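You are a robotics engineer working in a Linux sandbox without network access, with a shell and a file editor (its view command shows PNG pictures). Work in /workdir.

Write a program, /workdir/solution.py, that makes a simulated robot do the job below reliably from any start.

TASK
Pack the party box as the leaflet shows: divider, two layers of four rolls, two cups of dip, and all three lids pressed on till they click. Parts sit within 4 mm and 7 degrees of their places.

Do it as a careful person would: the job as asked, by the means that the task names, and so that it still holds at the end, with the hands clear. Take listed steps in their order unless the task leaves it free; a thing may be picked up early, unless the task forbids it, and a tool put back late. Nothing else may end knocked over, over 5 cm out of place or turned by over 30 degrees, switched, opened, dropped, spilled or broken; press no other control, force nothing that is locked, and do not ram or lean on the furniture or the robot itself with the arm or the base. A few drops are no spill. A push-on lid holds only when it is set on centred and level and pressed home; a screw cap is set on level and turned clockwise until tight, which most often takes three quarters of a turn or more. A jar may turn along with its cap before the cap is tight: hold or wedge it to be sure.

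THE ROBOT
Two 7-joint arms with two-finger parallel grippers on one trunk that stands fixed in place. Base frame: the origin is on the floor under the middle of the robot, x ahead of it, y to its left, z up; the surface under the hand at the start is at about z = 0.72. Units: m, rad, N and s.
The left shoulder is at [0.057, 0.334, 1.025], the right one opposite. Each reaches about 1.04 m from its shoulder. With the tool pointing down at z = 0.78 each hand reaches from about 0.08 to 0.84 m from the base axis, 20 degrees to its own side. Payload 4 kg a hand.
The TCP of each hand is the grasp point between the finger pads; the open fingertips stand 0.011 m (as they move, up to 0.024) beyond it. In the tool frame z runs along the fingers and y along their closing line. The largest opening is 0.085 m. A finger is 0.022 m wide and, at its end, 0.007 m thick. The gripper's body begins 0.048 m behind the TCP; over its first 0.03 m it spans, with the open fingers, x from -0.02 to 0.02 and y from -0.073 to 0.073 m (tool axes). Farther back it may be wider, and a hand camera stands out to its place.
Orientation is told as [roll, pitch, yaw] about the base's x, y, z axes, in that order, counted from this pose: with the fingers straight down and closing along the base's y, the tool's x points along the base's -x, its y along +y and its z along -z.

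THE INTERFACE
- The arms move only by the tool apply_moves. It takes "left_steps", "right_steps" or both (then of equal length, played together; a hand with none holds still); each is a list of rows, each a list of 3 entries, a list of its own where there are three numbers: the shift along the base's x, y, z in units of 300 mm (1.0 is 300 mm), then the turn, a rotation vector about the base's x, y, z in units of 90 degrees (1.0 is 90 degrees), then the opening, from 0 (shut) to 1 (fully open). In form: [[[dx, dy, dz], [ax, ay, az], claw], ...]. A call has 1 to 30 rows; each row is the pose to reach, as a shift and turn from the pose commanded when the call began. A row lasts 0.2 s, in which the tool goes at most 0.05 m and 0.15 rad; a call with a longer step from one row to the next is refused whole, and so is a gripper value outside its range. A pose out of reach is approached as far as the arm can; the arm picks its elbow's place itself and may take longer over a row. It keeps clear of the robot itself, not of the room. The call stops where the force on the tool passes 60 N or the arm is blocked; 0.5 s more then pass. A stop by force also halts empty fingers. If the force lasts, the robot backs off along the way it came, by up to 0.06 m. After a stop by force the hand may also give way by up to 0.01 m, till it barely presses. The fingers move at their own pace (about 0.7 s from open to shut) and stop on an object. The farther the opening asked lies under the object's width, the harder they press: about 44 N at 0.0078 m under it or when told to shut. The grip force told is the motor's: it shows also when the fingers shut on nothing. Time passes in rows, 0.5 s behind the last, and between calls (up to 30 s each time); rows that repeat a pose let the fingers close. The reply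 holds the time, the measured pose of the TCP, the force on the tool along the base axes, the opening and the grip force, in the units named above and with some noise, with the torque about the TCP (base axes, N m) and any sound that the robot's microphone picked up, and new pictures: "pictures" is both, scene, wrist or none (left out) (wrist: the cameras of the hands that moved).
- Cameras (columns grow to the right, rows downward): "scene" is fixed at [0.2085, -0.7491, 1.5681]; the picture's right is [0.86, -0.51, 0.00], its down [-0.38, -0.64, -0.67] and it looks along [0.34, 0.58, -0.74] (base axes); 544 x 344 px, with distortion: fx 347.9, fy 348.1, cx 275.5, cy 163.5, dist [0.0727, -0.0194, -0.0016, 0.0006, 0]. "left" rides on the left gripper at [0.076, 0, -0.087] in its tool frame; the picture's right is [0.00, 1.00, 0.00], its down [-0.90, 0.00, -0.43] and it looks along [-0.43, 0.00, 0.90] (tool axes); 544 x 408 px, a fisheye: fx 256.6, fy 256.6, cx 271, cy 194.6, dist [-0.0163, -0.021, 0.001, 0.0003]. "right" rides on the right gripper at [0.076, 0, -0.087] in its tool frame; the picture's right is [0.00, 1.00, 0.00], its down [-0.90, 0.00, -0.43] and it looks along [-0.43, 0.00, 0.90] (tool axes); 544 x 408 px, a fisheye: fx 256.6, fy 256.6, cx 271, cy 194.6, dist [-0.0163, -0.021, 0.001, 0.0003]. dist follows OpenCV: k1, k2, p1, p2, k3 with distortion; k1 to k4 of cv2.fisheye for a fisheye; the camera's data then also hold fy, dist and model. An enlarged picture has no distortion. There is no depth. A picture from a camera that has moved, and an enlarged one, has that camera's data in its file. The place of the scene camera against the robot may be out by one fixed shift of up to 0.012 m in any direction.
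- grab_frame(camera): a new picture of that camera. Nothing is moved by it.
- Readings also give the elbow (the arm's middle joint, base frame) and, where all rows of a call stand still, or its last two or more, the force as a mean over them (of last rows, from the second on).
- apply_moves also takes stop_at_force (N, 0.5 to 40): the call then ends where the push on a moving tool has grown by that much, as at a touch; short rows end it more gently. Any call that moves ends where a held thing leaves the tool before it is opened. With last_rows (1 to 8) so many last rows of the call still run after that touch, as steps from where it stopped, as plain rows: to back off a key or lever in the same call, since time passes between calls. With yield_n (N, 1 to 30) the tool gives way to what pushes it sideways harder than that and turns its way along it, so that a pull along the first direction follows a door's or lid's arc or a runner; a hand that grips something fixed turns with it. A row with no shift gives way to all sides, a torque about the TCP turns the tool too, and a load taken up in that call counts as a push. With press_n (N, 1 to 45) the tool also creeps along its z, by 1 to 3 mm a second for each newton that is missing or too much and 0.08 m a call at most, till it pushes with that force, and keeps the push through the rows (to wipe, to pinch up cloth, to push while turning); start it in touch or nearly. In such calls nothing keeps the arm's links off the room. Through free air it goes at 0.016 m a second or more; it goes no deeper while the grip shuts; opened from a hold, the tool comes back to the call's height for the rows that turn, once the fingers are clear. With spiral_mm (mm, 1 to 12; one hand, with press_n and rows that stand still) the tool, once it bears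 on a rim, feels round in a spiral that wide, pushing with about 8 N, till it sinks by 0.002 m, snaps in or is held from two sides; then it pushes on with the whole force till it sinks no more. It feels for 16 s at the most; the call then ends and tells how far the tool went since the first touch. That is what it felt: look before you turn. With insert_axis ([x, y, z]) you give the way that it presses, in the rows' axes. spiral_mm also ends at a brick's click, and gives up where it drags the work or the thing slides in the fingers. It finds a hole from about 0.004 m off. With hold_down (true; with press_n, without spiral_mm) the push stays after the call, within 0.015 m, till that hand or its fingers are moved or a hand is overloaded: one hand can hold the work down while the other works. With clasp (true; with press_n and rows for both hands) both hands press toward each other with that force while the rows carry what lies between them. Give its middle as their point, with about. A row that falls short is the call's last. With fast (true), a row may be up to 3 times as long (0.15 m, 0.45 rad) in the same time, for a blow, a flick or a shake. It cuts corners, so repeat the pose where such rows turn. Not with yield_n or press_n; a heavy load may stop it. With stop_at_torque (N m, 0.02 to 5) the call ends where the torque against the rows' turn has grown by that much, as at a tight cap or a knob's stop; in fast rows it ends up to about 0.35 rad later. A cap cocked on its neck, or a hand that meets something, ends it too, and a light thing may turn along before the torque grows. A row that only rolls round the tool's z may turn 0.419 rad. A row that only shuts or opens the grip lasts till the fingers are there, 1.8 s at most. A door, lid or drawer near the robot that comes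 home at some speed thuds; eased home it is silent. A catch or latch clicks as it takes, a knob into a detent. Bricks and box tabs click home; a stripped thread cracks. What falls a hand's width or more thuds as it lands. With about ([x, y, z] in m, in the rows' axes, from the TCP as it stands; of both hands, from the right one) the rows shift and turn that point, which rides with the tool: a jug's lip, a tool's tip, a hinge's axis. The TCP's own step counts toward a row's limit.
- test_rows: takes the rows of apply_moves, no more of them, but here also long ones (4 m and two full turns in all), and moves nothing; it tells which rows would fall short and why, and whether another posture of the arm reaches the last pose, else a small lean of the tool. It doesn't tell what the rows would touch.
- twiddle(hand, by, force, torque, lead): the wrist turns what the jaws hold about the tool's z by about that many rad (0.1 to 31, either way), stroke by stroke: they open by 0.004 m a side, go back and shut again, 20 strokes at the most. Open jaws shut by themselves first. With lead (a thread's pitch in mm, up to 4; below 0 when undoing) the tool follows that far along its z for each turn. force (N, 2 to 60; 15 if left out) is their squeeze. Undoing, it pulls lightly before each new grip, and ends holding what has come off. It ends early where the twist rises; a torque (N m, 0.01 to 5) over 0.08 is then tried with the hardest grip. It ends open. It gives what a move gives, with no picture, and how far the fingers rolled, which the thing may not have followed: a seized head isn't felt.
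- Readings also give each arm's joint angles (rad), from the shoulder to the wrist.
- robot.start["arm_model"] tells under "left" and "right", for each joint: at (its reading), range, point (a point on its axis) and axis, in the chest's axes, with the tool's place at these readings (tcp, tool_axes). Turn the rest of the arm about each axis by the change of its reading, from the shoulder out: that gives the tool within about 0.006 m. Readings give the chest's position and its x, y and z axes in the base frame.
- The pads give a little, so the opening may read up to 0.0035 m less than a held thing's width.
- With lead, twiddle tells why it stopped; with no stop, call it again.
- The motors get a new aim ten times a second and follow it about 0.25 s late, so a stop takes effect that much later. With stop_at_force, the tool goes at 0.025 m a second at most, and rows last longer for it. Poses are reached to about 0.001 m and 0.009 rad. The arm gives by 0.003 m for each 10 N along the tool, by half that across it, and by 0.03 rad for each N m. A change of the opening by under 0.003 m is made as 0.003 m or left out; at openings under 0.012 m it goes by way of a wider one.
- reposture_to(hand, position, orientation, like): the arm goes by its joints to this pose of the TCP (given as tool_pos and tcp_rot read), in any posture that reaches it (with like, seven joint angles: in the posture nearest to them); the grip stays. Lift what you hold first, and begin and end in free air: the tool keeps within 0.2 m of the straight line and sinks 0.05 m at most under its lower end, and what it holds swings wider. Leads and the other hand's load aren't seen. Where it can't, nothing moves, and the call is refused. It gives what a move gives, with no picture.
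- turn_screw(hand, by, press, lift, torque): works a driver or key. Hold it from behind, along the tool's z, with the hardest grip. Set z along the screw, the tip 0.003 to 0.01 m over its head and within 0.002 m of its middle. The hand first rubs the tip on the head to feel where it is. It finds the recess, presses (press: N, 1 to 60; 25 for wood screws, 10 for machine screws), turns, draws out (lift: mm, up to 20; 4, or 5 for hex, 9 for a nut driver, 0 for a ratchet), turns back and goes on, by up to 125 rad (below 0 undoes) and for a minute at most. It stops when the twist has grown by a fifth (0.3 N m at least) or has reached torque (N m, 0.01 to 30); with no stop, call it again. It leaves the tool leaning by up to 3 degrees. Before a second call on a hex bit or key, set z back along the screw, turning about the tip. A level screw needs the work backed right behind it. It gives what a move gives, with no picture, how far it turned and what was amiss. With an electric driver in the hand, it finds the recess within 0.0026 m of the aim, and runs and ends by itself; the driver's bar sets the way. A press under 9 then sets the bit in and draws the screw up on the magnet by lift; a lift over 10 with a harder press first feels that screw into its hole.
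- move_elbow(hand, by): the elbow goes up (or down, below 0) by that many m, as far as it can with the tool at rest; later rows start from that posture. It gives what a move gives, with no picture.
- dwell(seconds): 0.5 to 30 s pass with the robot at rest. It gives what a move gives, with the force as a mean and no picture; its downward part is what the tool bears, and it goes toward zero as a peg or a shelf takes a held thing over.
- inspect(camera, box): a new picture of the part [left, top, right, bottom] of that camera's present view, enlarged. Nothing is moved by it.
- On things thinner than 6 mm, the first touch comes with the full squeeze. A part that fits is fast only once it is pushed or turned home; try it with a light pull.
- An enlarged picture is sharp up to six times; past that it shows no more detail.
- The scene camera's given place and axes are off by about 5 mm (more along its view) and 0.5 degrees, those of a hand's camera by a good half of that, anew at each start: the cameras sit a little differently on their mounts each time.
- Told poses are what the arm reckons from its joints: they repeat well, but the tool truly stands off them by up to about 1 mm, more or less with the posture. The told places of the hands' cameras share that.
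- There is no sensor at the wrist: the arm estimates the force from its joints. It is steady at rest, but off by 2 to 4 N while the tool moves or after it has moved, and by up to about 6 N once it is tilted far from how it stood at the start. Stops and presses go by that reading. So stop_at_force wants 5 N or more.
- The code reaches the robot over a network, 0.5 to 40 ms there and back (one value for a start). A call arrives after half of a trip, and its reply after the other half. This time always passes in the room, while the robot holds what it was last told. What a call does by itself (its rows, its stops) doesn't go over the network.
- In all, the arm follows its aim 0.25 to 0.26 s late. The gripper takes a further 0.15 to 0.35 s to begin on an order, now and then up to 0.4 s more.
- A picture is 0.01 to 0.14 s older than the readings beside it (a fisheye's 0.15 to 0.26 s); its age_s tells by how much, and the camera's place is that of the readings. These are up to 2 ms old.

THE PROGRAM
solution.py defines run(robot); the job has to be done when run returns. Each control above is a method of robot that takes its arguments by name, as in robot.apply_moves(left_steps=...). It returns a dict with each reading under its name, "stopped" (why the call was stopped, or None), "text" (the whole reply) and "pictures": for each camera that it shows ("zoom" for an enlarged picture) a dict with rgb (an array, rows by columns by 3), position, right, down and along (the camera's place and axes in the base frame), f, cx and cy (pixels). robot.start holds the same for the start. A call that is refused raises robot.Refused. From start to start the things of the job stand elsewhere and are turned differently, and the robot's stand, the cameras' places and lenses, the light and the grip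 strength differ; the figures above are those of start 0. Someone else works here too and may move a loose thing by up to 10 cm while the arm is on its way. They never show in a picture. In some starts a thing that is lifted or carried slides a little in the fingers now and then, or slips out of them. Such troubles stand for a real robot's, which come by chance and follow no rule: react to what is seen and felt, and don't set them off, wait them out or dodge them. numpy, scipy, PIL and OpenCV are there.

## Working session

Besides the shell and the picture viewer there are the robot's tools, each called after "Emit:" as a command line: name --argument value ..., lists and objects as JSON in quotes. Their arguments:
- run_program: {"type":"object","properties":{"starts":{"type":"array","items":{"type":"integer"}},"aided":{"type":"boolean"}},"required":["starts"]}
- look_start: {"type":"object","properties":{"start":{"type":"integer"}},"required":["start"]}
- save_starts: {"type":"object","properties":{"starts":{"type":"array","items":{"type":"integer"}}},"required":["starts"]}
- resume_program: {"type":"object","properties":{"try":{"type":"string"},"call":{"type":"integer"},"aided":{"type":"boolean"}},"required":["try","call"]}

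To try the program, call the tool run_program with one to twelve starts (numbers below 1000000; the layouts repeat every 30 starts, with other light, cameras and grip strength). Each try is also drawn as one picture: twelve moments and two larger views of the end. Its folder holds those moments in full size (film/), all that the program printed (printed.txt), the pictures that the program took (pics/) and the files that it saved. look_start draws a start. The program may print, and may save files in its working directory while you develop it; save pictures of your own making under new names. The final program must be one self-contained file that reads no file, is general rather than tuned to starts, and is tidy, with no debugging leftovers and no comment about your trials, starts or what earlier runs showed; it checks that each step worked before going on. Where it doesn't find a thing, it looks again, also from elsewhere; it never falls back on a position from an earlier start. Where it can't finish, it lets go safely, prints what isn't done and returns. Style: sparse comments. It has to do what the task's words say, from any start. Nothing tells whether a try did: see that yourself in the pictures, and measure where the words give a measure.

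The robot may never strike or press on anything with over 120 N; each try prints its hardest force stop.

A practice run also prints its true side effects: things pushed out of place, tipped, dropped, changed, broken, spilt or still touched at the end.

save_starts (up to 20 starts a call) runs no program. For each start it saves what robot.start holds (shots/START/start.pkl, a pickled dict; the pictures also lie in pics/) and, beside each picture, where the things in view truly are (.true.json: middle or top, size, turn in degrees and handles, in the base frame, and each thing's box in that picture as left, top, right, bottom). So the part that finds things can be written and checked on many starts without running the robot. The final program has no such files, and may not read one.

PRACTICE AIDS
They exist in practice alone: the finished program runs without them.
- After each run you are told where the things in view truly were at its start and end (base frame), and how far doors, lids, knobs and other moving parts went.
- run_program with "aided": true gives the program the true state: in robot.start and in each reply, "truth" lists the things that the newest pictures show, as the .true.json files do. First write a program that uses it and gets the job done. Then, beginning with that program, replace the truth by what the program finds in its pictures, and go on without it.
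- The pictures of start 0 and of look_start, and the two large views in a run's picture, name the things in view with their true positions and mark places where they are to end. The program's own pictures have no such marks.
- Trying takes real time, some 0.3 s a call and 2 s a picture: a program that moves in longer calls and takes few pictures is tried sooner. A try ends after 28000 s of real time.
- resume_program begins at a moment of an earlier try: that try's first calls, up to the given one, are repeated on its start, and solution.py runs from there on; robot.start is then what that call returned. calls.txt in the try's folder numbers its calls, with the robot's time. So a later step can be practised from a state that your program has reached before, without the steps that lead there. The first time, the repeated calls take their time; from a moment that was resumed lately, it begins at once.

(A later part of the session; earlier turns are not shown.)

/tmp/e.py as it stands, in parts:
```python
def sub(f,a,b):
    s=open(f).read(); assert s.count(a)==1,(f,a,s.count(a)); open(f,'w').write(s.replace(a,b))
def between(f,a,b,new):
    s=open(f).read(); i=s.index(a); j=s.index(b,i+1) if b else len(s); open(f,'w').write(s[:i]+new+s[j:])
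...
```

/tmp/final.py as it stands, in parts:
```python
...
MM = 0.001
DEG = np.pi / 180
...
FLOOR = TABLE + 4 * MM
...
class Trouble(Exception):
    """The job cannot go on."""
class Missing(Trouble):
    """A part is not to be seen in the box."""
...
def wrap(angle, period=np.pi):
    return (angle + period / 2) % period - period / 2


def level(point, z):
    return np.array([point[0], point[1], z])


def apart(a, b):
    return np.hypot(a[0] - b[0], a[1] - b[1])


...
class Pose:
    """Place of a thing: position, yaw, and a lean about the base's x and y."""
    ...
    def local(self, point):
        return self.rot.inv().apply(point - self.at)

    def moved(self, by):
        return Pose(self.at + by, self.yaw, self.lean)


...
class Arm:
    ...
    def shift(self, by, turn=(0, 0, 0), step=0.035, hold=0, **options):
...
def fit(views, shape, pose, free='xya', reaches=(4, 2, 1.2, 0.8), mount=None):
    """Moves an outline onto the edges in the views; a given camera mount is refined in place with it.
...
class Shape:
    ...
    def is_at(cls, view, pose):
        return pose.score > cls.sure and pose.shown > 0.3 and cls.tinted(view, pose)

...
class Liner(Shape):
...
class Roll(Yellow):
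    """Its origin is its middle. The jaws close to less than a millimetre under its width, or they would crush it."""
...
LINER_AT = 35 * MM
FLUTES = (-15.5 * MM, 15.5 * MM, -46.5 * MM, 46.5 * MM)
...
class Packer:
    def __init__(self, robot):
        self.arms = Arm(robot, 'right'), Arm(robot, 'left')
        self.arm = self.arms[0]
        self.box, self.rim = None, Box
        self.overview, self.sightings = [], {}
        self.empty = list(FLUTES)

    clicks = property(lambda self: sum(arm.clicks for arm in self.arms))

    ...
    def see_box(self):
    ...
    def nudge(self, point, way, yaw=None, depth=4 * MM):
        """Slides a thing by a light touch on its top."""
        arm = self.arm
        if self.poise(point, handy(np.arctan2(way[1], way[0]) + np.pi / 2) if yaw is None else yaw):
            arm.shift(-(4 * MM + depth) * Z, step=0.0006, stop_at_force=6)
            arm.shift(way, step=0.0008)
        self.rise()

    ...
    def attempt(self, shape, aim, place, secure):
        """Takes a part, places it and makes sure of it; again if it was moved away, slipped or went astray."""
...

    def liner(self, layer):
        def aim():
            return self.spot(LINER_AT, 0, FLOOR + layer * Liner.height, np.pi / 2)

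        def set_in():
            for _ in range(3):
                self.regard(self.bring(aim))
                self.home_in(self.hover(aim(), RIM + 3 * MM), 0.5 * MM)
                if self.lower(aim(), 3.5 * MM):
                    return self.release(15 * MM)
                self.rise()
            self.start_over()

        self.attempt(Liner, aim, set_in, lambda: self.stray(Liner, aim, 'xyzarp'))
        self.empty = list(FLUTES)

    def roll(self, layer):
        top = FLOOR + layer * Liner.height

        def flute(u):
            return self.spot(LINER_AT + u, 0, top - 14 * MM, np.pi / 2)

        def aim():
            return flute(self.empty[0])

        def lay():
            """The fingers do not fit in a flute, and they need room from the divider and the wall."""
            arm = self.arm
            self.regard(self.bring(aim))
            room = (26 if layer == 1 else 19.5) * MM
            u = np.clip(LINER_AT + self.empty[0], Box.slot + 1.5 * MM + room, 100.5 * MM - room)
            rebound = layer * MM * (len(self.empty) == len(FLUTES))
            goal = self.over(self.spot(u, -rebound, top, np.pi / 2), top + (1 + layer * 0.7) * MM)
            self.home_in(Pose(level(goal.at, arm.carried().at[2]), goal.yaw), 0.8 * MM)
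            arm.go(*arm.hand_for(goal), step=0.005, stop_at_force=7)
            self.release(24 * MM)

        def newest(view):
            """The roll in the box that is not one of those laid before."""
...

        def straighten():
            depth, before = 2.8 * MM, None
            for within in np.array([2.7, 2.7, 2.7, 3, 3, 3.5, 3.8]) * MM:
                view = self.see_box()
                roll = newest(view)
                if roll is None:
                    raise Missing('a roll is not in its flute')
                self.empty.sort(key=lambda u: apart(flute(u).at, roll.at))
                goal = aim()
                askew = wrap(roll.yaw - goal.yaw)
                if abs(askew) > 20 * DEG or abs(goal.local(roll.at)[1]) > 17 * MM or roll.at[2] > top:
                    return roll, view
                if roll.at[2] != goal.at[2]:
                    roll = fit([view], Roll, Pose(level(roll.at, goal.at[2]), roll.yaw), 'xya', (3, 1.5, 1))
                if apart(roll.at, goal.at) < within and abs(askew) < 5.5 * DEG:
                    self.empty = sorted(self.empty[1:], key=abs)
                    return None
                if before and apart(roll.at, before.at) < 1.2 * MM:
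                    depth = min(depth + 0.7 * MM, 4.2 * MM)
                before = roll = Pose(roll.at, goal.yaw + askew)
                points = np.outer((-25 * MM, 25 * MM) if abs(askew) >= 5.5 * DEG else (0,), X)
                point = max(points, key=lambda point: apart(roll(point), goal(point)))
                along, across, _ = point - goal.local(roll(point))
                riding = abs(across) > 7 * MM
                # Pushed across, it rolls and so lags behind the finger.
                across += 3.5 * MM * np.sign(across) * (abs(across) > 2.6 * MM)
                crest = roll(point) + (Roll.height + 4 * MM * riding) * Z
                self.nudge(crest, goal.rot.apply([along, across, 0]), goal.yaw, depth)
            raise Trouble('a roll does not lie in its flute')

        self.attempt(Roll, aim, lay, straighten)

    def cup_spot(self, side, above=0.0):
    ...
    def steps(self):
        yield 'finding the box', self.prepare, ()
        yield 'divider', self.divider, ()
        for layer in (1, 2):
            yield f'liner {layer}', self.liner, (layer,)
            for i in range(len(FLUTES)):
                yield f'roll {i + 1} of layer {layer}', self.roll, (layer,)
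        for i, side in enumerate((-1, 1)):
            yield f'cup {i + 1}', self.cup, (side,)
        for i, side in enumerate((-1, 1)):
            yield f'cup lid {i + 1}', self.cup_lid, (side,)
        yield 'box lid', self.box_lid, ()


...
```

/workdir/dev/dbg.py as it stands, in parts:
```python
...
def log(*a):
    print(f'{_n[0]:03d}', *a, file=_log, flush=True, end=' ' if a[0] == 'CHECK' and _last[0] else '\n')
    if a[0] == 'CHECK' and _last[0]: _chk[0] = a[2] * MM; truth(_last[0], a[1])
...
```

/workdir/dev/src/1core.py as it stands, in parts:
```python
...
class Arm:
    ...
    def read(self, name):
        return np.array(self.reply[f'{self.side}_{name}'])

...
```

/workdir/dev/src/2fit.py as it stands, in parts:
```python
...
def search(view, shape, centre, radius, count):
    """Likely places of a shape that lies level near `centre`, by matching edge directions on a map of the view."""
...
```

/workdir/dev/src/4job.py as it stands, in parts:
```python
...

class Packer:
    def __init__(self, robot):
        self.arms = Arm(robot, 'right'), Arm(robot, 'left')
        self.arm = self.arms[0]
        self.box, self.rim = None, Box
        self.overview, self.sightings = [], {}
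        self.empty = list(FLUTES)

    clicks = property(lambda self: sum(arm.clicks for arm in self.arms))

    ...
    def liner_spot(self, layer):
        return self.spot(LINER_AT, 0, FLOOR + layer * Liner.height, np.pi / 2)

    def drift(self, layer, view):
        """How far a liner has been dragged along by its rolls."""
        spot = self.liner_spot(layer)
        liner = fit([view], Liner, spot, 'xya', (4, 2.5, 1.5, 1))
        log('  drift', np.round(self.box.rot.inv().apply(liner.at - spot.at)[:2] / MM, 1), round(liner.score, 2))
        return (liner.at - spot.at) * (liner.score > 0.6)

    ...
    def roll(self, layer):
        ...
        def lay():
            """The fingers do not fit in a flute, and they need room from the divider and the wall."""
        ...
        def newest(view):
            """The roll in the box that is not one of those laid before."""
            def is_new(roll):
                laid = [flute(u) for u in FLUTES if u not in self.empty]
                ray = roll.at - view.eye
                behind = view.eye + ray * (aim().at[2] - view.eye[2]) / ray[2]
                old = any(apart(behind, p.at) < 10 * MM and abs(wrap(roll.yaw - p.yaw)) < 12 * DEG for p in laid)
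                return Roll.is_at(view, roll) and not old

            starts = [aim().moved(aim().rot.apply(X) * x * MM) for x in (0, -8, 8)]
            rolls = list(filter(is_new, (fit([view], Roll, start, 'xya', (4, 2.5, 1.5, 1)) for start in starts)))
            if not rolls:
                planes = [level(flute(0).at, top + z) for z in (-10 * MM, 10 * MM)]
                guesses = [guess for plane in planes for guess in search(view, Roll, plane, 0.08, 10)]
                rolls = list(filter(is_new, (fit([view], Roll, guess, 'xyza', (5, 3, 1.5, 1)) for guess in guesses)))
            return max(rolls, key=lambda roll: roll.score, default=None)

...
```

```bash
cd /workdir; ls runs | tail -20; for d in runs/061_*; do echo "### $d"; grep -E "==|drift|nudge|CHECK" $d/log.txt | cut -c1-130 | head -70; done | head -260
```

```text
059_start129
059_start84
060_start120
060_start129
060_start84
060_start86
060_start87
060_start88
060_start89
060_start90
060_start91
060_start92
060_start93
060_start94
061_start129
061_start81
061_start86
061_start88
061_start93
061_start94
### runs/061_start129
000 == finding the box 0.0
013 == divider 48.7
024 CHECK divider [-35.5   0.2  -4. ] [0.  0.  0.1] 0.89 true (-35 -0 -31 a0 t0)
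024 == liner 1 137.7
029 CHECK liner [ 35.4   0.  -32.8] [-0.3  0.1 -0.1] 0.95 true (35 0 -45 a0 t0)
029 == roll 1 of layer 1 171.4
033 CHECK roll [ 19.4   2.6 -46. ] -0.1 1.0 true (19 2 -46 a0 t0)
033   drift [0.3 0.1] 0.94
034   nudge [ 0.4 -2.5] touch -2.4 False [-0.9  0.5  3.6]
035 CHECK roll [ 19.7   0.8 -46. ] -0.0 1.0 true (19 1 -46 a0 t0)
035   drift [ 0.4 -0. ] 0.91
035 == roll 2 of layer 1 215.2
039 CHECK roll [ 49.6   0.  -46. ] -0.0 1.0 true (49 -1 -46 a0 t0)
039   drift [0.4 0. ] 0.94
039 == roll 3 of layer 1 249.0
043 CHECK roll [ 83.8   0.1 -46. ] -0.2 1.0 true (84 1 -46 a0 t72)
043   drift [ 0.5 -0. ] 0.92
043 == roll 4 of layer 1 284.2
047 CHECK roll [-12.3   1.2 -46. ] 0.4 1.0 true (-12 1 -46 a0 t36)
047   drift [ 0.7 -0.1] 0.97
047 == liner 2 322.4
052 CHECK liner [35.2 -0.1 -6.4] [-0.2 -0.  -0.2] 0.9 true (36 0 -45 a0 t0) (35 0 -19 a0 t0)
052 == roll 1 of layer 2 353.2
056 CHECK roll [ 21.  -1. -20.] -0.3 1.0 true (21 -1 -20 a0 t0) (20 -0 -46 a0 t0)
056   drift [-0.4 -0. ] 0.94
056 == roll 2 of layer 2 398.1
060 CHECK roll [ 50.6   0.1 -20. ] -1.3 1.0 true (51 -1 -20 a-1 t0) (49 -1 -46 a0 t0)
060   drift [-0.4  0.1] 0.92
060 == roll 3 of layer 2 432.6
064 CHECK roll [ 81.1   0.3 -20. ] -0.2 1.0 true (81 -0 -20 a0 t0) (84 -0 -46 a0 t72)
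064   drift [-0.4  0. ] 0.95
064 == roll 4 of layer 2 467.1
068 CHECK roll [-11.9  -0.9 -20. ] 0.9 1.0 true (-12 -1 -20 a1 t0) (-12 1 -46 a0 t36)
068   drift [-0.4 -0.1] 0.96
### runs/061_start81
000 == finding the box 0.0
013 == divider 44.9
022 CHECK divider [-35.7   0.   -4. ] [0. 0. 0.] 0.86 true (-35 -1 -31 a0 t0)
022 == liner 1 123.9
027 CHECK liner [ 34.7   0.7 -32.1] [-0.1  0.2  0.2] 0.91 true (34 0 -45 a0 t0)
027 == roll 1 of layer 1 155.5
031 CHECK roll [ 16.    1.1 -46. ] 0.2 1.0 true (15 0 -46 a0 t36)
031   drift [-2.   0.7] 0.77
032   nudge [ 2.4 -0.8] touch -0.5 True [ 1.5 -0.4 -0.2]
033   drift [-2.   0.7] 0.69
034   nudge [ 2.4 -0.8] touch -0.6 True [2.8 1.2 1.6]
035   drift [-2.   0.5] 0.65
036   nudge [ 2.4 -0.5] touch -0.6 True [ 2.5 -0.9  1.1]
037   drift [-1.9  0.4] 0.81
037 == roll 2 of layer 1 222.8
041 CHECK roll [ 51.2   0.8 -46. ] -0.1 1.0 true (50 0 -46 a0 t0)
041   drift [-1.9  0.6] 0.75
042   nudge [-6.1 -0.1] touch -2.3 False [ 1.9 -0.5  2.9]
043 CHECK roll [ 47.1   0.6 -46. ] 0.0 1.0 true (46 0 -46 a0 t0)
043   drift [-2.1  0.4] 0.81
044   nudge [ 2.5 -0.4] touch -0.6 True [ 2.4 -0.3  1.7]
045   drift [-2.   0.6] 0.72
046   nudge [ 2.4 -0.7] touch -0.5 True [2.4 0.6 1.8]
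047   drift [-2.   0.3] 0.81
048   nudge [ 2.4 -0.3] touch -0.7 True [ 2.3 -1.4  1.3]
049   drift [-1.8  0.4] 0.69
049 == roll 3 of layer 1 305.3
053 CHECK roll [ 80.8   0.8 -46. ] -0.3 1.0 true (80 1 -46 a0 t72)
053   drift [-1.9  0.3] 0.8
054   nudge [ 2.3 -0.4] touch -0.6 True [3.1 0.5 3.3]
055   drift [-1.7  0.6] 0.75
056   nudge [ 2.1 -0.7] touch -0.7 True [ 2.2 -0.3  1.5]
057   drift [-1.8  0.4] 0.71
057 == roll 4 of layer 1 364.5
061 CHECK roll [-14.7   1.1 -46. ] 0.0 1.0 true (-15 1 -46 a0 t72)
061   drift [-2.   0.5] 0.79
062   nudge [ 2.4 -0.6] touch -0.4 True [ 1.3 -0.5  1.6]
063   drift [-1.9  0.3] 0.84
064   nudge [ 2.3 -0.3] touch -0.7 True [ 1.7 -0.9  1.7]
065   drift [-1.8  0.4] 0.74
065 == liner 2 420.8
070 CHECK liner [35.5 -0.3 -6.2] [ 0.   0.1 -0. ] 0.79 true (33 1 -45 a0 t0) (35 0 -19 a0 t0)
070 == roll 1 of layer 2 449.8
074 CHECK roll [ 19.2  -3.2 -20. ] 1.6 1.0 true (19 -4 -20 a2 t0) (16 0 -46 a0 t36)
074   drift [ 0.4 -0.1] 0.77
075   nudge [0.6 3.1] touch -2.3 False [2.4 1.2 3.3]
076 CHECK roll [ 19.2  -1.1 -20. ] 1.1 1.0 true (19 -1 -21 a1 t5) (16 1 -46 a0 t36)
076   drift [0.4 1.8] 0.48
076 == roll 2 of layer 2 491.4
080 CHECK roll [ 51.    0.8 -20. ] 1.0 1.0 true (47 0 -46 a0 t0) (50 1 -20 a1 t0)
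080   drift [1.1 1.9] 0.84
081   nudge [-1.3 -2.2] touch -0.6 True [ 2.3 -1.   0.7]
082   drift [1.2 1.6] 0.84
083   nudge [-1.5 -1.9] touch -0.5 True [1.4 0.7 2.7]
084   drift [1.1 1.6] 0.74
084 == roll 3 of layer 2 551.8
088 CHECK roll [ 84.7   2.1 -20. ] -0.1 1.0 true (84 2 -20 a0 t26) (81 1 -46 a0 t72)
088   drift [0.8 1.2] 0.93
089   nudge [-5.9 -0.8] touch -1.4 False [ 0.4 -1.3  1.4]
090 CHECK roll [ 80.5   1.7 -20. ] -0.2 1.0 true (80 1 -20 a0 t0) (81 1 -46 a0 t72)
090   drift [0.8 1.1] 0.85
090 == roll 4 of layer 2 611.3
094 CHECK roll [-11.2   1.5 -20. ] -0.4 1.0 true (-11 1 -20 a0 t0) (-15 1 -46 a0 t72)
094   drift [0.8 1. ] 0.85
### runs/061_start86
000 == finding the box 0.0
013 == divider 44.8
024 CHECK divider [-35.5   0.9  -4. ] [0.  0.  0.1] 0.82 true (-35 -0 -31 a0 t0)
024 == liner 1 134.0
029 CHECK liner [ 35.    0.4 -32.2] [-0.1  0.1  0. ] 0.93 true (35 0 -45 a0 t0)
029 == roll 1 of layer 1 170.7
033 CHECK roll [ 19.7  -1.3 -46. ] -0.0 1.0 true (19 -2 -46 a0 t0)
033   drift [0.3 0.1] 0.94
033 == roll 2 of layer 1 205.9
037 CHECK roll [ 50.2   0.6 -46. ] -0.7 1.0 true (50 0 -46 a0 t0)
037   drift [0.3 0.2] 0.96
037 == roll 3 of layer 1 243.4
041 CHECK roll [ 81.3   0.  -46. ] -0.1 1.0 true (81 0 -46 a0 t36)
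041   drift [1.1 0.2] 0.93
041 == roll 4 of layer 1 280.1
045 CHECK roll [-10.8  -0.  -46. ] -0.1 1.0 true (-11 -1 -46 a0 t0)
045   drift [0.9 0.3] 0.92
045 == liner 2 317.5
050 CHECK liner [34.5  0.1 -6.2] [-0.2  0.1 -0.2] 0.94 true (36 0 -45 a0 t0) (34 0 -19 a0 t0)
050 == roll 1 of layer 2 347.6
054 CHECK roll [ 19.9   1.3 -20. ] -0.2 1.0 true (20 1 -20 a0 t0) (20 -2 -46 a0 t0)
054   drift [-0.6  0.1] 0.95
054 == roll 2 of layer 2 378.3
058 CHECK roll [ 48.6  -3.  -20. ] -0.1 1.0 true (48 -4 -20 a0 t25) (50 0 -46 a-1 t0)
058   drift [-0.4  0.2] 0.93
059   nudge [1.5 3.2] touch -1.7 False [-0.2 -0.5  2.4]
060 CHECK roll [ 48.9  -0.7 -20. ] -0.1 1.0 true (48 -1 -20 a0 t27) (50 0 -46 a-1 t0)
060   drift [-0.1  2.2] 0.96
061   nudge [1.5 2.9] touch -1.7 False [-1.3 -2.2  2.5]
062 CHECK roll [ 49.   -0.6 -20. ] 0.0 1.0 true (48 -1 -20 a0 t28) (50 0 -46 a-1 t0)
062   drift [0.  2.5] 0.97
063   nudge [1.5 3.1] touch -1.8 False [-0.8 -0.5  2.2]
064 CHECK roll [ 49.   -0.4 -20. ] 0.0 1.0 true (48 -1 -20 a0 t36) (50 0 -46 a-1 t0)
064   drift [0.1 2.6] 0.96
065   nudge [1.6 2.9] touch -2.8 False [-2.3 -1.5  3.4]
066 CHECK roll [ 49.   -0.3 -20. ] 0.0 1.0 true (49 -1 -20 a0 t36) (50 0 -46 a-1 t0)
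066   drift [0.  2.6] 0.98
067   nudge [1.5 2.9] touch -2.6 False [-1.3 -2.3  4.1]
068 CHECK roll [ 49.1  -0.3 -20. ] 0.1 1.0 true (49 0 -20 a0 t36) (50 0 -46 a-1 t0)
068   drift [0.1 2.6] 0.98
069   nudge [-0.1 -3. ] touch -0.6 False [-1.8 -1.4  6.4]
070   drift [0.1 0.7] 0.91
070 == roll 3 of layer 2 491.1
074 CHECK roll [ 81.7   1.8 -20. ] -0.2 1.0 true (82 2 -20 a0 t0) (81 -1 -46 a0 t36)
074   drift [0.1 0.4] 0.98
074 == roll 4 of layer 2 525.1
078 CHECK roll [-10.8   0.  -20. ] -0.6 1.0 true (-11 -1 -20 a0 t0) (-11 -1 -46 a0 t0)
078   drift [0.1 0.5] 0.98
### runs/061_start88
000 == finding the box 0.0
013 == divider 44.8
022 CHECK divider [-35.2   0.3  -4. ] [ 0.  0. -0.] 0.84 true (-35 -0 -31 a0 t0)
022 == liner 1 128.7
027 CHECK liner [ 34.4  -0.1 -32.6] [-0.5 -0.4 -0.1] 0.95 true (34 0 -45 a0 t0)
027 == roll 1 of layer 1 165.7
031 CHECK roll [ 18.2   2.7 -46. ] 1.5 1.0 true (17 2 -46 a2 t0)
031   drift [-0.9 -0. ] 0.93
032   nudge [ 0.4 -2.7] touch -1.6 False [-1.6  0.4  2.6]
033 CHECK roll [ 18.3   0.3 -46. ] 1.4 1.0 true (18 0 -46 a2 t0)
033   drift [-0.9  0. ] 0.93
033 == roll 2 of layer 1 211.7
037 CHECK roll [ 49.9   0.8 -46. ] -0.3 1.0 true (49 1 -46 a0 t0)
037   drift [-0.8  0. ] 0.92
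037 == roll 3 of layer 1 240.7
041 CHECK roll [ 82.4  -0.1 -46. ] -0.6 1.0 true (82 0 -46 a-1 t72)
041   drift [-0.7 -0.1] 0.9
041 == roll 4 of layer 1 278.7
045 CHECK roll [-10.4   1.4 -46. ] 0.2 1.0 true (-11 1 -46 a0 t36)
045   drift [-0.4 -0.1] 0.93
045 == liner 2 319.0
050 CHECK liner [34.9 -0.3 -6.4] [-0.4  0.1 -0.4] 0.99 true (34 0 -45 a0 t0) (35 0 -19 a0 t0)
050 == roll 1 of layer 2 347.4
054 CHECK roll [ 20.4  -3.3 -20. ] -0.2 1.0 true (20 -3 -20 a0 t0) (18 0 -46 a2 t0)
054   drift [ 0.6 -0.3] 0.98
055   nudge [-0.2  3. ] touch -1.9 False [3.  0.3 2.8]
056 CHECK roll [ 20.8   0.3 -20. ] -0.2 1.0 true (20 0 -20 a0 t0) (18 0 -46 a2 t0)
056   drift [0.4 1.2] 1.0
056 == roll 2 of layer 2 392.7
060 CHECK roll [ 50.1  -0.2 -20. ] -0.2 1.0 true (50 0 -20 a0 t0) (50 1 -46 a0 t0)
060   drift [0.4 1.1] 0.99
060 == roll 3 of layer 2 421.7
064 CHECK roll [ 80.6   1.2 -20. ] -0.2 1.0 true (80 1 -20 a0 t0) (82 0 -46 a-1 t72)
064   drift [0.4 1.2] 0.98
064 == roll 4 of layer 2 461.8
068 CHECK roll [-10.7   1.5 -20. ] 0.7 1.0 true (-11 2 -20 a1 t0) (-11 1 -46 a0 t36)
068   drift [0.4 1. ] 0.98
### runs/061_start93
000 == finding the box 0.0
013 == divider 44.2
026 CHECK divider [-35.5   0.8  -4. ] [0.  0.  0.1] 0.82 true (-35 -0 -31 a0 t0)
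026 == liner 1 147.7
031 CHECK liner [ 34.    0.3 -32.4] [-0.3 -0.1 -0.2] 0.92 true (34 0 -45 a0 t0)
031 == roll 1 of layer 1 183.1
035 CHECK roll [ 17.3  -2.4 -46. ] 0.1 1.0 true (16 -3 -46 a0 t0)
035   drift [-1.1  0.3] 0.9
036   nudge [1.1 2.7] touch -2.2 False [0.7 1.8 2.9]
037 CHECK roll [ 18.1   0.4 -46. ] 0.2 1.0 true (17 -1 -46 a0 t0)
037   drift [-1.1  0.2] 0.93
037 == roll 2 of layer 1 229.5
041 CHECK roll [ 50.4   0.1 -46. ] 0.2 1.0 true (49 -1 -46 a0 t0)
041   drift [-1.   0.3] 0.96
041 == roll 3 of layer 1 261.0
045 CHECK roll [ 82.8   0.9 -46. ] -0.2 1.0 true (82 1 -46 a0 t72)
045   drift [-1.   0.4] 0.91
046   nudge [-5.8 -0.5] touch -2.1 False [0.6 0.8 2.6]
047 CHECK roll [ 79.2   1.1 -46. ] -0.2 1.0 true (78 0 -46 a0 t47)
047   drift [-0.9  0.4] 0.89
047 == roll 4 of layer 1 313.6
051 CHECK roll [-10.2   1.6 -46. ] 0.1 1.0 true (-11 1 -46 a0 t36)
051   drift [-0.9  0.3] 0.85
052   nudge [-5.7 -1.3] touch -2.3 False [1.3 0.  2.9]
053 CHECK roll [-10.4   0.8 -46. ] 0.1 1.0 true (-11 -0 -46 a0 t36)
053   drift [-1.1 -0.3] 0.83
053 == liner 2 360.4
058 CHECK liner [34.1  0.3 -6. ] [ 0.1 -0.1 -0.3] 0.95 true (33 -1 -45 a0 t0) (34 0 -19 a0 t0)
058 == roll 1 of layer 2 390.8
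062 CHECK roll [ 22.5  -3.  -20. ] 0.8 1.0 true (22 -4 -20 a1 t57) (17 -1 -46 a0 t0)
062   drift [0.9 0.5] 0.89
063   nudge [-5.6  3.5] touch -2.0 False [0.3 1.5 1.9]
064 CHECK roll [ 19.5  -0.3 -20. ] 0.6 1.0 true (19 -1 -20 a1 t36) (17 -1 -46 a0 t0)
064   drift [1.1 2.7] 0.9
065   nudge [1.1 3. ] touch -1.7 False [0.1 0.5 1.1]
066 CHECK roll [ 19.6  -0.2 -20. ] 0.4 1.0 true (19 -1 -20 a0 t36) (17 -1 -46 a0 t0)
066   drift [1.1 2.7] 0.91
067   nudge [1.  2.9] touch -3.0 False [0.  1.2 3.1]
068 CHECK roll [ 19.6  -0.3 -20. ] 0.4 1.0 true (19 -1 -20 a0 t36) (17 -1 -46 a0 t0)
068   drift [1.1 2.6] 0.9
069   nudge [1.  2.9] touch -3.2 False [-0.4  1.1  4.7]
070 CHECK roll [ 19.8   0.5 -20. ] 0.4 1.0 true (19 0 -20 a0 t36) (17 -1 -46 a0 t0)
070   drift [1.  2.7] 0.95
071   nudge [-1.1 -3.1] touch -0.2 True [1.2 1.1 1.1]
072   drift [0.7 2.2] 0.98
073   nudge [-0.9 -2.6] touch -0.2 True [0.2 0.1 1.5]
074   drift [0.9 1.8] 0.95
075   nudge [-1.1 -2.2] touch -0.2 True [0.7 1.  2.8]
076   drift [0.7 1.3] 0.93
076 == roll 2 of layer 2 505.1
080 CHECK roll [ 50.2   0.3 -20. ] 0.0 1.0 true (50 -2 -46 a0 t0) (50 0 -20 a0 t36)
080   drift [-0.3  1.2] 0.93
080 == roll 3 of layer 2 538.7
084 CHECK roll [ 80.4  -0.6 -20. ] -0.3 1.0 true (80 -1 -20 a0 t0) (78 0 -46 a0 t43)
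084   drift [-0.3  1.3] 0.91
084 == roll 4 of layer 2 587.1
088 CHECK roll [-11.8   2.  -20. ] 0.3 1.0 true (-12 1 -20 a0 t0)
088   drift [-0.3  1.2] 0.87
### runs/061_start94
000 == finding the box 0.0
013 == divider 42.4
028 CHECK divider [-35.2   0.6  -4. ] [0.  0.  0.3] 0.89 true (-34 -0 -31 a0 t0)
028 == liner 1 156.3
033 CHECK liner [ 34.8   0.2 -32.6] [-0.3  0.4 -0.2] 0.95 true (35 -1 -45 a0 t0)
033 == roll 1 of layer 1 190.1
037 CHECK roll [ 20.2   3.2 -46. ] 0.4 1.0 true (20 2 -46 a1 t0)
037   drift [-0.3  0. ] 0.95
038   nudge [-1.  -3.2] touch -2.0 False [-1.   0.6  2.1]
039 CHECK roll [ 19.3   0.6 -46. ] 0.2 1.0 true (19 0 -46 a-0 t0)
039   drift [-0.3 -0. ] 0.95
039 == roll 2 of layer 1 233.2
043 CHECK roll [ 50.1   0.9 -46. ] -0.5 1.0 true (50 0 -46 a-1 t0)
```

```bash
cd /workdir; cat > /tmp/st.py <<'E'
import glob,re,sys,numpy as np,collections
D=collections.defaultdict(list)
for d in sorted(glob.glob('runs/0[56]*_start*')):
    n=int(d[5:8])
    if n<int(sys.argv[1]): continue
    try: L=open(d+'/log.txt').read().splitlines()
    except: continue
    cur=None;lay=None
    for l in L:
        m=re.search(r'== roll (\d) of layer (\d)',l)
        if m: cur=(int(m[2]),int(m[1]));first=True;continue
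        if '==' in l: cur=None
        m=re.search(r'  lay \[(.*?)\]',l)
        if m: lay=np.array(m[1].split(),float)
        m=re.search(r'CHECK roll \[(.*?)\] (\S+)',l)
        if m and cur and first:
            p=np.array(m[1].split(),float);first=False
            fl=min((-11.5,19.5,50.5,81.5),key=lambda u:abs(u-p[0]))
            D[cur].append((p[0]-fl,p[1],p[1]-lay[1],lay[1],d[5:]))
for k in sorted(D):
    a=np.array([x[:4] for x in D[k]])
    e=np.hypot(a[:,0],a[:,1])
    print(k,len(a),'u %.1f±%.1f v %.1f±%.1f dv %.1f±%.1f layv %.1f'%(np.median(a[:,0]),a[:,0].std(),np.median(a[:,1]),a[:,1].std(),np.median(a[:,2]),a[:,2].std(),np.median(a[:,3])),'>2.3: %d >2.7: %d >3.5: %d'%((e>2.3).sum(),(e>2.7).sum(),(e>3.5).sum()))
    if k[1]==1: print('   ',np.round(np.sort(a[:,1]),1))
E
python /tmp/st.py 54
```

```text
(1, 1) 54 u 0.2±1.4 v 0.9±1.9 dv 1.9±2.0 layv -1.1 >2.3: 24 >2.7: 20 >3.5: 9
    [-3.1 -3.1 -2.7 -2.5 -2.4 -2.  -1.8 -1.4 -1.3 -1.1 -0.6 -0.5 -0.4 -0.1
 -0.1 -0.1 -0.  -0.   0.2  0.2  0.3  0.3  0.5  0.5  0.5  0.8  0.9  1.
  1.1  1.1  1.2  1.5  1.7  1.8  1.9  2.   2.   2.   2.3  2.4  2.4  2.6
  2.6  2.6  2.7  2.9  2.9  3.1  3.2  3.4  3.4  3.5  3.8  4.2]
(1, 2) 54 u 0.0±0.8 v 0.6±0.9 dv 0.8±0.8 layv -0.1 >2.3: 4 >2.7: 4 >3.5: 2
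(1, 3) 54 u 1.2±1.5 v 0.1±0.9 dv 0.1±1.0 layv 0.0 >2.3: 15 >2.7: 9 >3.5: 2
(1, 4) 54 u 0.3±1.4 v 0.8±0.9 dv 0.3±0.8 layv 0.1 >2.3: 9 >2.7: 4 >3.5: 0
(2, 1) 53 u 0.1±1.5 v 0.1±1.9 dv 2.0±1.8 layv -1.8 >2.3: 24 >2.7: 18 >3.5: 6
    [-3.5 -3.3 -3.3 -3.2 -3.  -2.7 -2.5 -2.3 -1.9 -1.7 -1.  -0.9 -0.7 -0.7
 -0.6 -0.6 -0.5 -0.4 -0.4 -0.2 -0.2 -0.1 -0.1  0.   0.   0.1  0.1  0.3
  0.3  0.4  0.4  0.5  0.6  0.8  0.8  0.9  0.9  1.2  1.3  1.3  1.3  1.5
  1.7  1.9  2.1  2.4  2.4  2.5  2.5  2.8  3.6  3.7  5. ]
(2, 2) 53 u -0.1±0.7 v 0.5±1.4 dv 0.6±1.3 layv 0.0 >2.3: 8 >2.7: 4 >3.5: 2
(2, 3) 52 u -0.5±1.4 v 0.8±1.1 dv 0.7±0.9 layv 0.1 >2.3: 12 >2.7: 9 >3.5: 3
(2, 4) 52 u 0.3±0.8 v 0.3±0.8 dv 0.3±0.9 layv 0.0 >2.3: 2 >2.7: 0 >3.5: 0
```

```bash
cd /workdir; cat dev/src/3shapes.py | sed -n 1,212p; cat /tmp/e.py; cat dev/build.sh
```

```text
# From higher up, the edges of a small thing blur into one.
AFAR = 0.27


def paleness(rgb):
    return rgb[..., 1:].mean(-1)


def log_paleness(rgb):
    return 100 * np.log(paleness(rgb) + 20)


def yellowness(rgb):
    return rgb[..., 1] - rgb[..., 2]


def yellow_share(rgb):
    return 200 * yellowness(rgb) / (rgb[..., 1] + rgb[..., 2] + 20)


def solid(x, y, depth):
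    return [(np.array([-x, -y, -depth]) * MM, np.array([x, y, 0]) * MM)]


class Shape:
    """A kind of thing. Its origin is the middle of its top, and the fingers close along its y."""
    tone = staticmethod(paleness)
    contrast, faint, sure = 2.0, 4.0, 0.6
    slack, blur, near, spacing = 0.25, 0.4, 1.0, 45 * MM
    free, loose, stand_in = 'xya', 'xyzarp', None

    @classmethod
    def is_at(cls, view, pose):
        return pose.score > cls.sure and pose.shown > 0.3 and cls.tinted(view, pose)

    @staticmethod
    def tinted(view, pose):
        return True


class Box(Shape):
    """Its x points to the rolls' end."""
    name, height, size = 'box', 58 * MM, 0.125
    near, spacing, slot, ribs = 1.6, 0.11, -35 * MM, -14 * MM

    @staticmethod
    def outline(eye):
        return rectangle(203.2 * MM, 123.2 * MM, 0, 2 * MM)

    @classmethod
    def ribbed(cls, view, pose):
        """How much the ribs of the divider's slot stand out where this pose would have them."""
        points = pose([(cls.slot + u * MM, s * v * MM, cls.ribs) for s in (-1, 1) for v in (55.5, 57, 58.5)
                       for u in (-7, -3, 0, 3, 7)])
        tones = view.sample(paleness(view.rgb), points).reshape(-1, 5)
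        lines = np.minimum(tones[:, 1] - tones[:, 0], tones[:, 3] - tones[:, 4])
        return np.clip(lines, -15, 15) @ view.sees(points).reshape(-1, 5).all(1)


class Yellow(Shape):
    tone = staticmethod(yellowness)

    @staticmethod
    def tinted(view, pose):
        red, green, blue = view.colour(pose(line(-25 * MM * X, 25 * MM * X, Y)[:, :3] - MM * Z))
        return min(red, green) > 1.35 * blue


class Divider(Yellow):
    name, height, size, bulk = 'divider', 54 * MM, 0.065, solid(59, 2, 54)
    contrast, faint, blur, sure, loose = 2.5, 6.0, 1.0, 0.75, 'xyr'
    depth, width, openings = 20 * MM, 3 * MM, (30, 10, 0)

    @staticmethod
    def outline(eye):
        return block((118 * MM, 3 * MM, 54 * MM), eye)


class HeldDivider(Divider):
    """The fingers shade it and hide all but one end; they also set its yaw."""
    tone = staticmethod(yellow_share)

    @staticmethod
    def outline(eye):
        edges = block((118 * MM, 3 * MM, 54 * MM), eye, 1.5 * MM)
        return edges[edges[:, 0] < -20 * MM]


class Liner(Shape):
    name, height, size, bulk = 'liner', 26 * MM, 0.09, solid(57, 63.5, 26)
    contrast, spacing = 0.8, 0.11
    depth, width, openings = 19 * MM, 3 * MM, (25, 10, 0)

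    @staticmethod
    def outline(eye):
        walls = [((-54, y, 1), (54, y, 1), Y) for y in (-62, 0, 62)]
        ribs = [((-42, y, -13), (42, y, -13), Y) for y in (-31, 31)]
        bars = [((x, s * 6, -13), (x, s * 54, -13), X) for x in (-47.5, 47.5) for s in (-1, 1)]
        return np.vstack([line(np.array(a) * MM, np.array(b) * MM, out, 3 * MM) for a, b, out in walls + ribs + bars])


class Roll(Yellow):
    """Its origin is its middle. The jaws close to less than a millimetre under its width, or they would crush it."""
    name, height, size, bulk = 'roll', 10 * MM, 0.05, solid(42, 11, 10)
    radius, straight, axis = 9 * MM, 32.8 * MM, 1.2 * MM * Z
    contrast, faint, sure, loose = 1.5, 5.0, 0.8, 'xya'
    slack, blur, spacing = 1.0, 0.6, 18 * MM
    depth, width, openings = 8.8 * MM, 20 * MM, (34, 26, 20.2)

    @classmethod
    def outline(cls, eye):
        eye = eye - cls.axis
        toward, edges = unit(eye * (0, 1, 1)), []
        near, across = min(cls.radius / np.hypot(eye[1], eye[2]), 1), np.cross(X, toward)
        for s in (-1, 1):
            out = near * toward + s * np.sqrt(1 - near ** 2) * across
            edges.append(line(out * cls.radius - 30 * MM * X, out * cls.radius + 30 * MM * X, out, step=4 * MM))
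            ray = unit(eye - s * cls.straight * X)
            end = unit(s * X - s * ray[0] * ray)
            for angle in np.linspace(-45, 45, 10) * DEG:
                out = end * np.cos(angle) + across * np.sin(angle)
                edges.append(np.r_[s * cls.straight * X + out * cls.radius, out, np.cross(ray, out), FADES][None])
        return np.vstack(edges) + np.r_[cls.axis, np.zeros(7)]


class Cup(Shape):
    name, height, size, bulk, radius = 'cup', 36 * MM, 0.03, solid(23, 23, 36), 25.75 * MM
    blur, free, loose = 0.9, 'xy', 'xyz'
    depth, width, openings = 12 * MM, 49.5 * MM, (64, 54, 46)

    @classmethod
    def outline(cls, eye):
        if eye[2] > AFAR:
            return circle(25.2 * MM, -MM, 2 * MM)
        rim = bound([(cls.radius, 0), (cls.radius, -3.8 * MM)], eye, np.argmax)
        dip = bound([(24.55 * MM, 0), (23.9 * MM, -7.3 * MM)], eye, np.argmin)
        dip[:, 3:6] *= -1
        return np.vstack([rim, dip])

    @staticmethod
    def tinted(view, pose):
        return view.colour(pose(circle(14 * MM, -7 * MM)[:, :3]))[0] > 0.42


class HeldCup(Cup):
    """A cup gives a little in the grip."""

    @classmethod
    def outline(cls, eye):
        edges = Cup.outline(eye)
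        edges[:, 1] *= 0.98
        return edges


class CupLid(Shape):
    name, height, size, bulk, radius = 'cup lid', 9 * MM, 0.03, solid(26, 26, 9), 28.2 * MM
    contrast, slack, free, loose = 0.7, 0.6, 'xy', 'xyzrp'
    depth, width, openings = 7.8 * MM, 56 * MM, (64, 59, 53.5)

    @classmethod
    def outline(cls, eye):
        if eye[2] > AFAR:
            return bound([(cls.radius, 0), (cls.radius, -cls.height)], eye, np.argmax)
        skirt = circle(cls.radius, -cls.height, EITHER)
        shown = ((eye - skirt[:, :3]) * skirt[:, 3:6]).sum(1) > 0
        return np.vstack([circle(cls.radius, 0, EITHER), skirt[shown]])

    @staticmethod
    def tinted(view, pose):
        return np.ptp(view.colour(pose(circle(12 * MM, 0)[:, :3]))) < 0.12


class FineLid(CupLid):
    """For measuring it in the hand and on its cup."""
    slack = 0.25


class GlaringLid(Shape):
    """The box lid's silhouette, which shows even where glare washes out the bright line of its skirt."""
    tone = staticmethod(log_paleness)

    @staticmethod
    def outline(eye):
        return rectangle(213.4 * MM, 133.4 * MM, -15.5 * MM, FADES, 12 * MM)


class BoxLid(Shape):
    """Its top is that of its blue handle."""
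    name, height, size, bulk, home = 'box lid', 25 * MM, 0.125, solid(28, 7, 16), 17.5 * MM
    contrast, slack, spacing = 1.2, 0.5, 0.11
    loose, stand_in = 'xyza', GlaringLid
    depth, width, openings = 14 * MM, 14 * MM, (36, 18, 0)

    @staticmethod
    def outline(eye):
        return rectangle(211 * MM, 131 * MM, -23.3 * MM, 2.4 * MM, 12 * MM)

    @staticmethod
    def tinted(view, pose):
        red, _, blue = view.colour(pose(line(-20 * MM * X, 20 * MM * X, Y)[:, :3]))
        return blue > 1.6 * red


class ShutBox(GlaringLid):
    @staticmethod
    def outline(eye):
        return GlaringLid.outline(eye) + np.r_[(BoxLid.home + MM) * Z, np.zeros(7)]


IN_HAND = {Divider: HeldDivider, Cup: HeldCup, CupLid: FineLid}
def sub(f,a,b):
    s=open(f).read(); assert s.count(a)==1,(f,a,s.count(a)); open(f,'w').write(s.replace(a,b))
def between(f,a,b,new):
    s=open(f).read(); i=s.index(a); j=s.index(b,i+1) if b else len(s); open(f,'w').write(s[:i]+new+s[j:])
C,F,S,J=['/workdir/dev/src/'+n for n in ('1core.py','2fit.py','3shapes.py','4job.py')]
cd /workdir; cat dev/src/[1-4]*.py dev/dbg.py > solution.py; echo "$1" >> solution.py
cd /tmp && python - <<'P'
import runpy,builtins,dis,types
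g=runpy.run_path('/workdir/solution.py')
def walk(c):
    for i in dis.get_instructions(c):
        if i.opname=='LOAD_GLOBAL' and i.argval not in g and not hasattr(builtins,i.argval): print('UNDEFINED',i.argval,c.co_name)
    for k in c.co_consts:
        if isinstance(k,types.CodeType): walk(k)
walk(compile(open('/workdir/solution.py').read(),'s','exec'))
P
```

```bash
cd /workdir; cp -r dev/src dev/old/src_ctx11a; cat > /tmp/ed.py <<'E'
exec(open('/tmp/e.py').read())
between(J,"    def drift(self, layer, view):","    def liner(self, layer):","""    def flute(self, layer, u):
        return self.spot(LINER_AT + u, 0, FLOOR + layer * Liner.height - 14 * MM, np.pi / 2)

""")
between(J,"    def roll(self, layer):","        def lay():","""    def coax(self, roll, goal):
        \"\"\"Nudges a roll toward its place, by one end if it lies askew, and more firmly if it stayed put before.\"\"\"
        repeats = sum(np.linalg.norm(roll.at - at) < 1.2 * MM for at in self.coaxed)
        self.coaxed.append(roll.at)
        askew = wrap(roll.yaw - goal.yaw)
        roll = Pose(roll.at, goal.yaw + askew)
        points = np.outer((-25 * MM, 25 * MM) if abs(askew) > 5 * DEG else (0,), X)
        point = max(points, key=lambda point: apart(roll(point), goal(point)))
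        along, across, _ = point - goal.local(roll(point))
        riding = abs(across) > 7 * MM
        # Pushed across, it rolls and so lags behind the finger.
        across += 3.5 * MM * np.sign(across) * (abs(across) > 2.1 * MM)
        crest = roll(point) + (Roll.height + 4 * MM * riding) * Z
        self.nudge(crest, goal.rot.apply([along, across, 0]), goal.yaw, (2.8 + 0.7 * min(repeats, 2)) * MM)

    def roll(self, layer):
        top = FLOOR + layer * Liner.height

        def flute(u):
            return self.flute(layer, u)

        def aim():
            return flute(self.empty[0])

""")
between(J,"        def straighten():","        self.attempt(Roll, aim, lay, straighten)","""        def bed():
            for _ in range(7):
                view = self.see_box()
                roll = newest(view)
                if roll is None:
                    raise Missing('a roll is not in its flute')
                log('CHECK', 'roll', np.round(self.box.local(roll.at) / MM, 1), round(wrap(roll.yaw - aim().yaw) / DEG, 1), round(roll.score, 2))
                self.empty.sort(key=lambda u: apart(flute(u).at, roll.at))
                goal = aim()
                askew = abs(wrap(roll.yaw - goal.yaw))
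                if askew > 20 * DEG or abs(goal.local(roll.at)[1]) > 17 * MM or roll.at[2] > top:
                    return roll, view
                if roll.at[2] != goal.at[2]:
                    roll = fit([view], Roll, Pose(level(roll.at, goal.at[2]), roll.yaw), 'xya', (3, 1.5, 1))
                if apart(roll.at, goal.at) < 5 * MM and askew < 6 * DEG:
                    self.empty = sorted(self.empty[1:], key=abs)
                    return None
                self.coax(roll, goal)
            raise Trouble('a roll does not lie in its flute')

""")
sub(J,"""        self.attempt(Roll, aim, lay, straighten)
""","""        self.attempt(Roll, aim, lay, bed)

    def even_out(self, layer):
        \"\"\"Nudges whatever lies worst until the liner is in its place, and the rolls are in theirs in box and liner.\"\"\"
        def miss(roll, goal):
            offsets = [apart(roll.at, goal.at + side * drift / 2) for side in (-1, 1)]
            return max(*offsets, abs(wrap(roll.yaw - goal.yaw)) * 0.5 * MM / DEG)

        for within in np.linspace(2.7, 4, 14) * MM:
            view, spot = self.see_box(), self.liner_spot(layer)
            liner = fit([view], Liner, spot, 'xya', (4, 2.5, 1.5, 1))
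            drift = (liner.at - spot.at) * (liner.score > 0.6)
            goals = [self.flute(layer, u).moved(drift / 2) for u in FLUTES]
            rolls = [fit([view], Roll, goal, 'xya', (4, 2.5, 1.5, 1)) for goal in goals]
            log('EVEN', np.round(self.box.rot.inv().apply(liner.at - spot.at)[:2] / MM, 1), round(liner.score, 2), *[(np.round(self.box.local(r.at)[:2] / MM - (35 + u / MM, 0), 1), round(r.score, 2)) for r, u in zip(rolls, FLUTES)])
            if not all(Roll.is_at(view, roll) for roll in rolls):
                raise Trouble('a roll has left its flute')
            worst = max(zip(rolls, goals), key=lambda pair: miss(*pair))
            if np.linalg.norm(drift) > within:
                self.nudge(liner.at, -drift, spot.yaw, 2.5 * MM)
            elif miss(*worst) > within:
                self.coax(*worst)
            else:
                return
        raise Trouble('the rolls do not stay in their places')
""")
sub(J,"""                yield f'roll {i + 1} of layer {layer}', self.roll, (layer,)
""","""                yield f'roll {i + 1} of layer {layer}', self.roll, (layer,)
            yield f'evening out layer {layer}', self.even_out, (layer,)
""")
sub(J,"        self.empty = list(FLUTES)\n\n    clicks","        self.empty, self.coaxed = list(FLUTES), []\n\n    clicks")
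sub(J,"""            arm.shift(way, step=0.0008)
""","""            p0 = arm.pos  #dev
            arm.shift(way, step=0.0008)
            log('   went', np.round(self.box.rot.inv().apply(arm.pos - p0) / MM, 1), np.round(self.box.rot.inv().apply(arm.read('wrist_force')), 1))
""")
E
python /tmp/ed.py; bash dev/build.sh "SKIP=('cup','box lid')"; cat dev/dbg.py | head -60; cat dev/final.py
```

```text
import pickle, sys
np.set_printoptions(suppress=True, linewidth=200)
Pose.__repr__ = lambda p: f'[{p.at[0]*1e3:.1f} {p.at[1]*1e3:.1f} {p.at[2]*1e3:.1f} a{p.yaw/DEG:.1f}' + (f' l{p.lean[0]/DEG:.1f},{p.lean[1]/DEG:.1f}' if p.tilt else '') + f' s{p.score:.2f}]'
_n, _last, _chk = [0], [None], [None]
_log = open('log.txt', 'w')
def log(*a):
    print(f'{_n[0]:03d}', *a, file=_log, flush=True, end=' ' if a[0] == 'CHECK' and _last[0] else '\n')
    if a[0] == 'CHECK' and _last[0]: _chk[0] = a[2] * MM; truth(_last[0], a[1])
def truth(t, name):
    b = [x for x in t if x['name'] == 'party box']
    if not b: return print(file=_log)
    box = Pose(level(b[0]['centre'], RIM), (b[0]['yaw'] + 180) * DEG); out = []
    for x in t:
        c = box.local(np.array(x['centre']))
        if (name in x['name']) and (name != 'roll' or apart(c, _chk[0]) < 0.016) and abs(c[0]) < 0.11 and abs(c[1]) < 0.07: out.append(f"({c[0]*1e3:.0f} {c[1]*1e3:.0f} {c[2]*1e3:.0f} a{wrap(x['yaw']*DEG-box.yaw, np.pi/2)/DEG:.0f} t{x['tilt']})")
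    print('true', *out, file=_log, flush=True)
def keep(view, arm, tag):
    _n[0] += 1; name = f'{_n[0]:03d}{tag}_{sys._getframe(2).f_code.co_name if sys._getframe(2).f_code.co_name != "look" else sys._getframe(3).f_code.co_name}'
    pic = dict(view.picture); ok, png = cv2.imencode('.png', pic.pop('rgb')[:, :, ::-1]); open(name + '.png', 'wb').write(png.tobytes())
    pickle.dump(dict(picture=pic, pos=arm.pos, rot=arm.rot.as_quat(), width=arm.width, mount=arm.mount.copy(), truth=_last[0],
                     load=arm.load and (arm.load.__name__, arm.carried().at, arm.carried().rot.as_quat())), open(name + '.pkl', 'wb'))
def _view(self):
    o = self.robot.grab_frame(camera=self.side); v = View(o['pictures'][self.side], self); _last[0] = o.get('truth'); keep(v, self, self.side[0]); return v
Arm.view = _view
_zoom = Arm.zoom
def _z(self, wide, points):
    v = _zoom(self, wide, points); keep(v, self, self.side[0] + 'z'); return v
Arm.zoom = _z
SKIP = ()
def skip(name): return any(name.startswith(s) for s in SKIP)
# final.py runs...: errors of the parts in the box frame, from the last pictures that list them
import sys,glob,pickle,numpy as np
P={'divider':[(-35,0,751)],'fluted liner':[(35,0,737),(35,0,763)],'fried party roll':[(u,0,z) for z in (736,762) for u in (-11.5,19.5,50.5,81.5)],
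   'dip cup':[(-68.5,-29,742),(-68.5,29,742)],'cup lid':[(-68.5,-29,758),(-68.5,29,758)]}
for r in sys.argv[1:]:
  for d in sorted(glob.glob(f'/workdir/runs/{r}_*')):
    res={}
    for f in sorted(glob.glob(d+'/*.pkl')):
        t=pickle.load(open(f,'rb'))['truth'] or []
        b=[x for x in t if x['name']=='party box']
        if not b: continue
        a=np.radians(b[0]['yaw']+180); R=np.array([[np.cos(a),np.sin(a)],[-np.sin(a),np.cos(a)]])
        for x in t:
            c=np.array(x['centre'])*1e3; uv=R@(c[:2]-np.array(b[0]['centre'][:2])*1e3)
            for i,p in enumerate(P.get(x['name'],[])):
                if np.hypot(*(uv-p[:2]))<12 and abs(c[2]-p[2])<5: res[x['name'],i]=uv-p[:2]
    print(d[14:],' | '.join(n.split()[-1]+' '+' '.join('%.1f,%.1f'%tuple(res[n,i])+('!' if np.hypot(*res[n,i])>3.2 else '') if (n,i) in res else '-' for i in range(len(P[n]))) for n in P if n!='cup lid'))
```

```bash
cd /workdir; cat > /tmp/ed.py <<'E'
exec(open('/tmp/e.py').read())
sub(J,"""class Packer:
""","""def roll_fits(view, place):
    starts = [place.moved(place.rot.apply(X) * x * MM) for x in (0, -8, 8)]
    return [fit([view], Roll, start, 'xya', (4, 2.5, 1.5, 1)) for start in starts]


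class Packer:
""")
sub(J,"""            starts = [aim().moved(aim().rot.apply(X) * x * MM) for x in (0, -8, 8)]
            rolls = list(filter(is_new, (fit([view], Roll, start, 'xya', (4, 2.5, 1.5, 1)) for start in starts)))
""","""            rolls = list(filter(is_new, roll_fits(view, aim())))
""")
sub(J,"""            rolls = [fit([view], Roll, goal, 'xya', (4, 2.5, 1.5, 1)) for goal in goals]
""","""            rolls = [max(roll_fits(view, goal), key=lambda roll: roll.score) for goal in goals]
""")
sub(J,"""                raise Trouble('a roll has left its flute')
""","""                continue
""")
sub(J,"raise Trouble('the rolls do not stay in their places')","raise Trouble('the rolls are not all in their places')")
E
python /tmp/ed.py; bash dev/build.sh "SKIP=('cup','box lid')"
```

```text
(no output)
```

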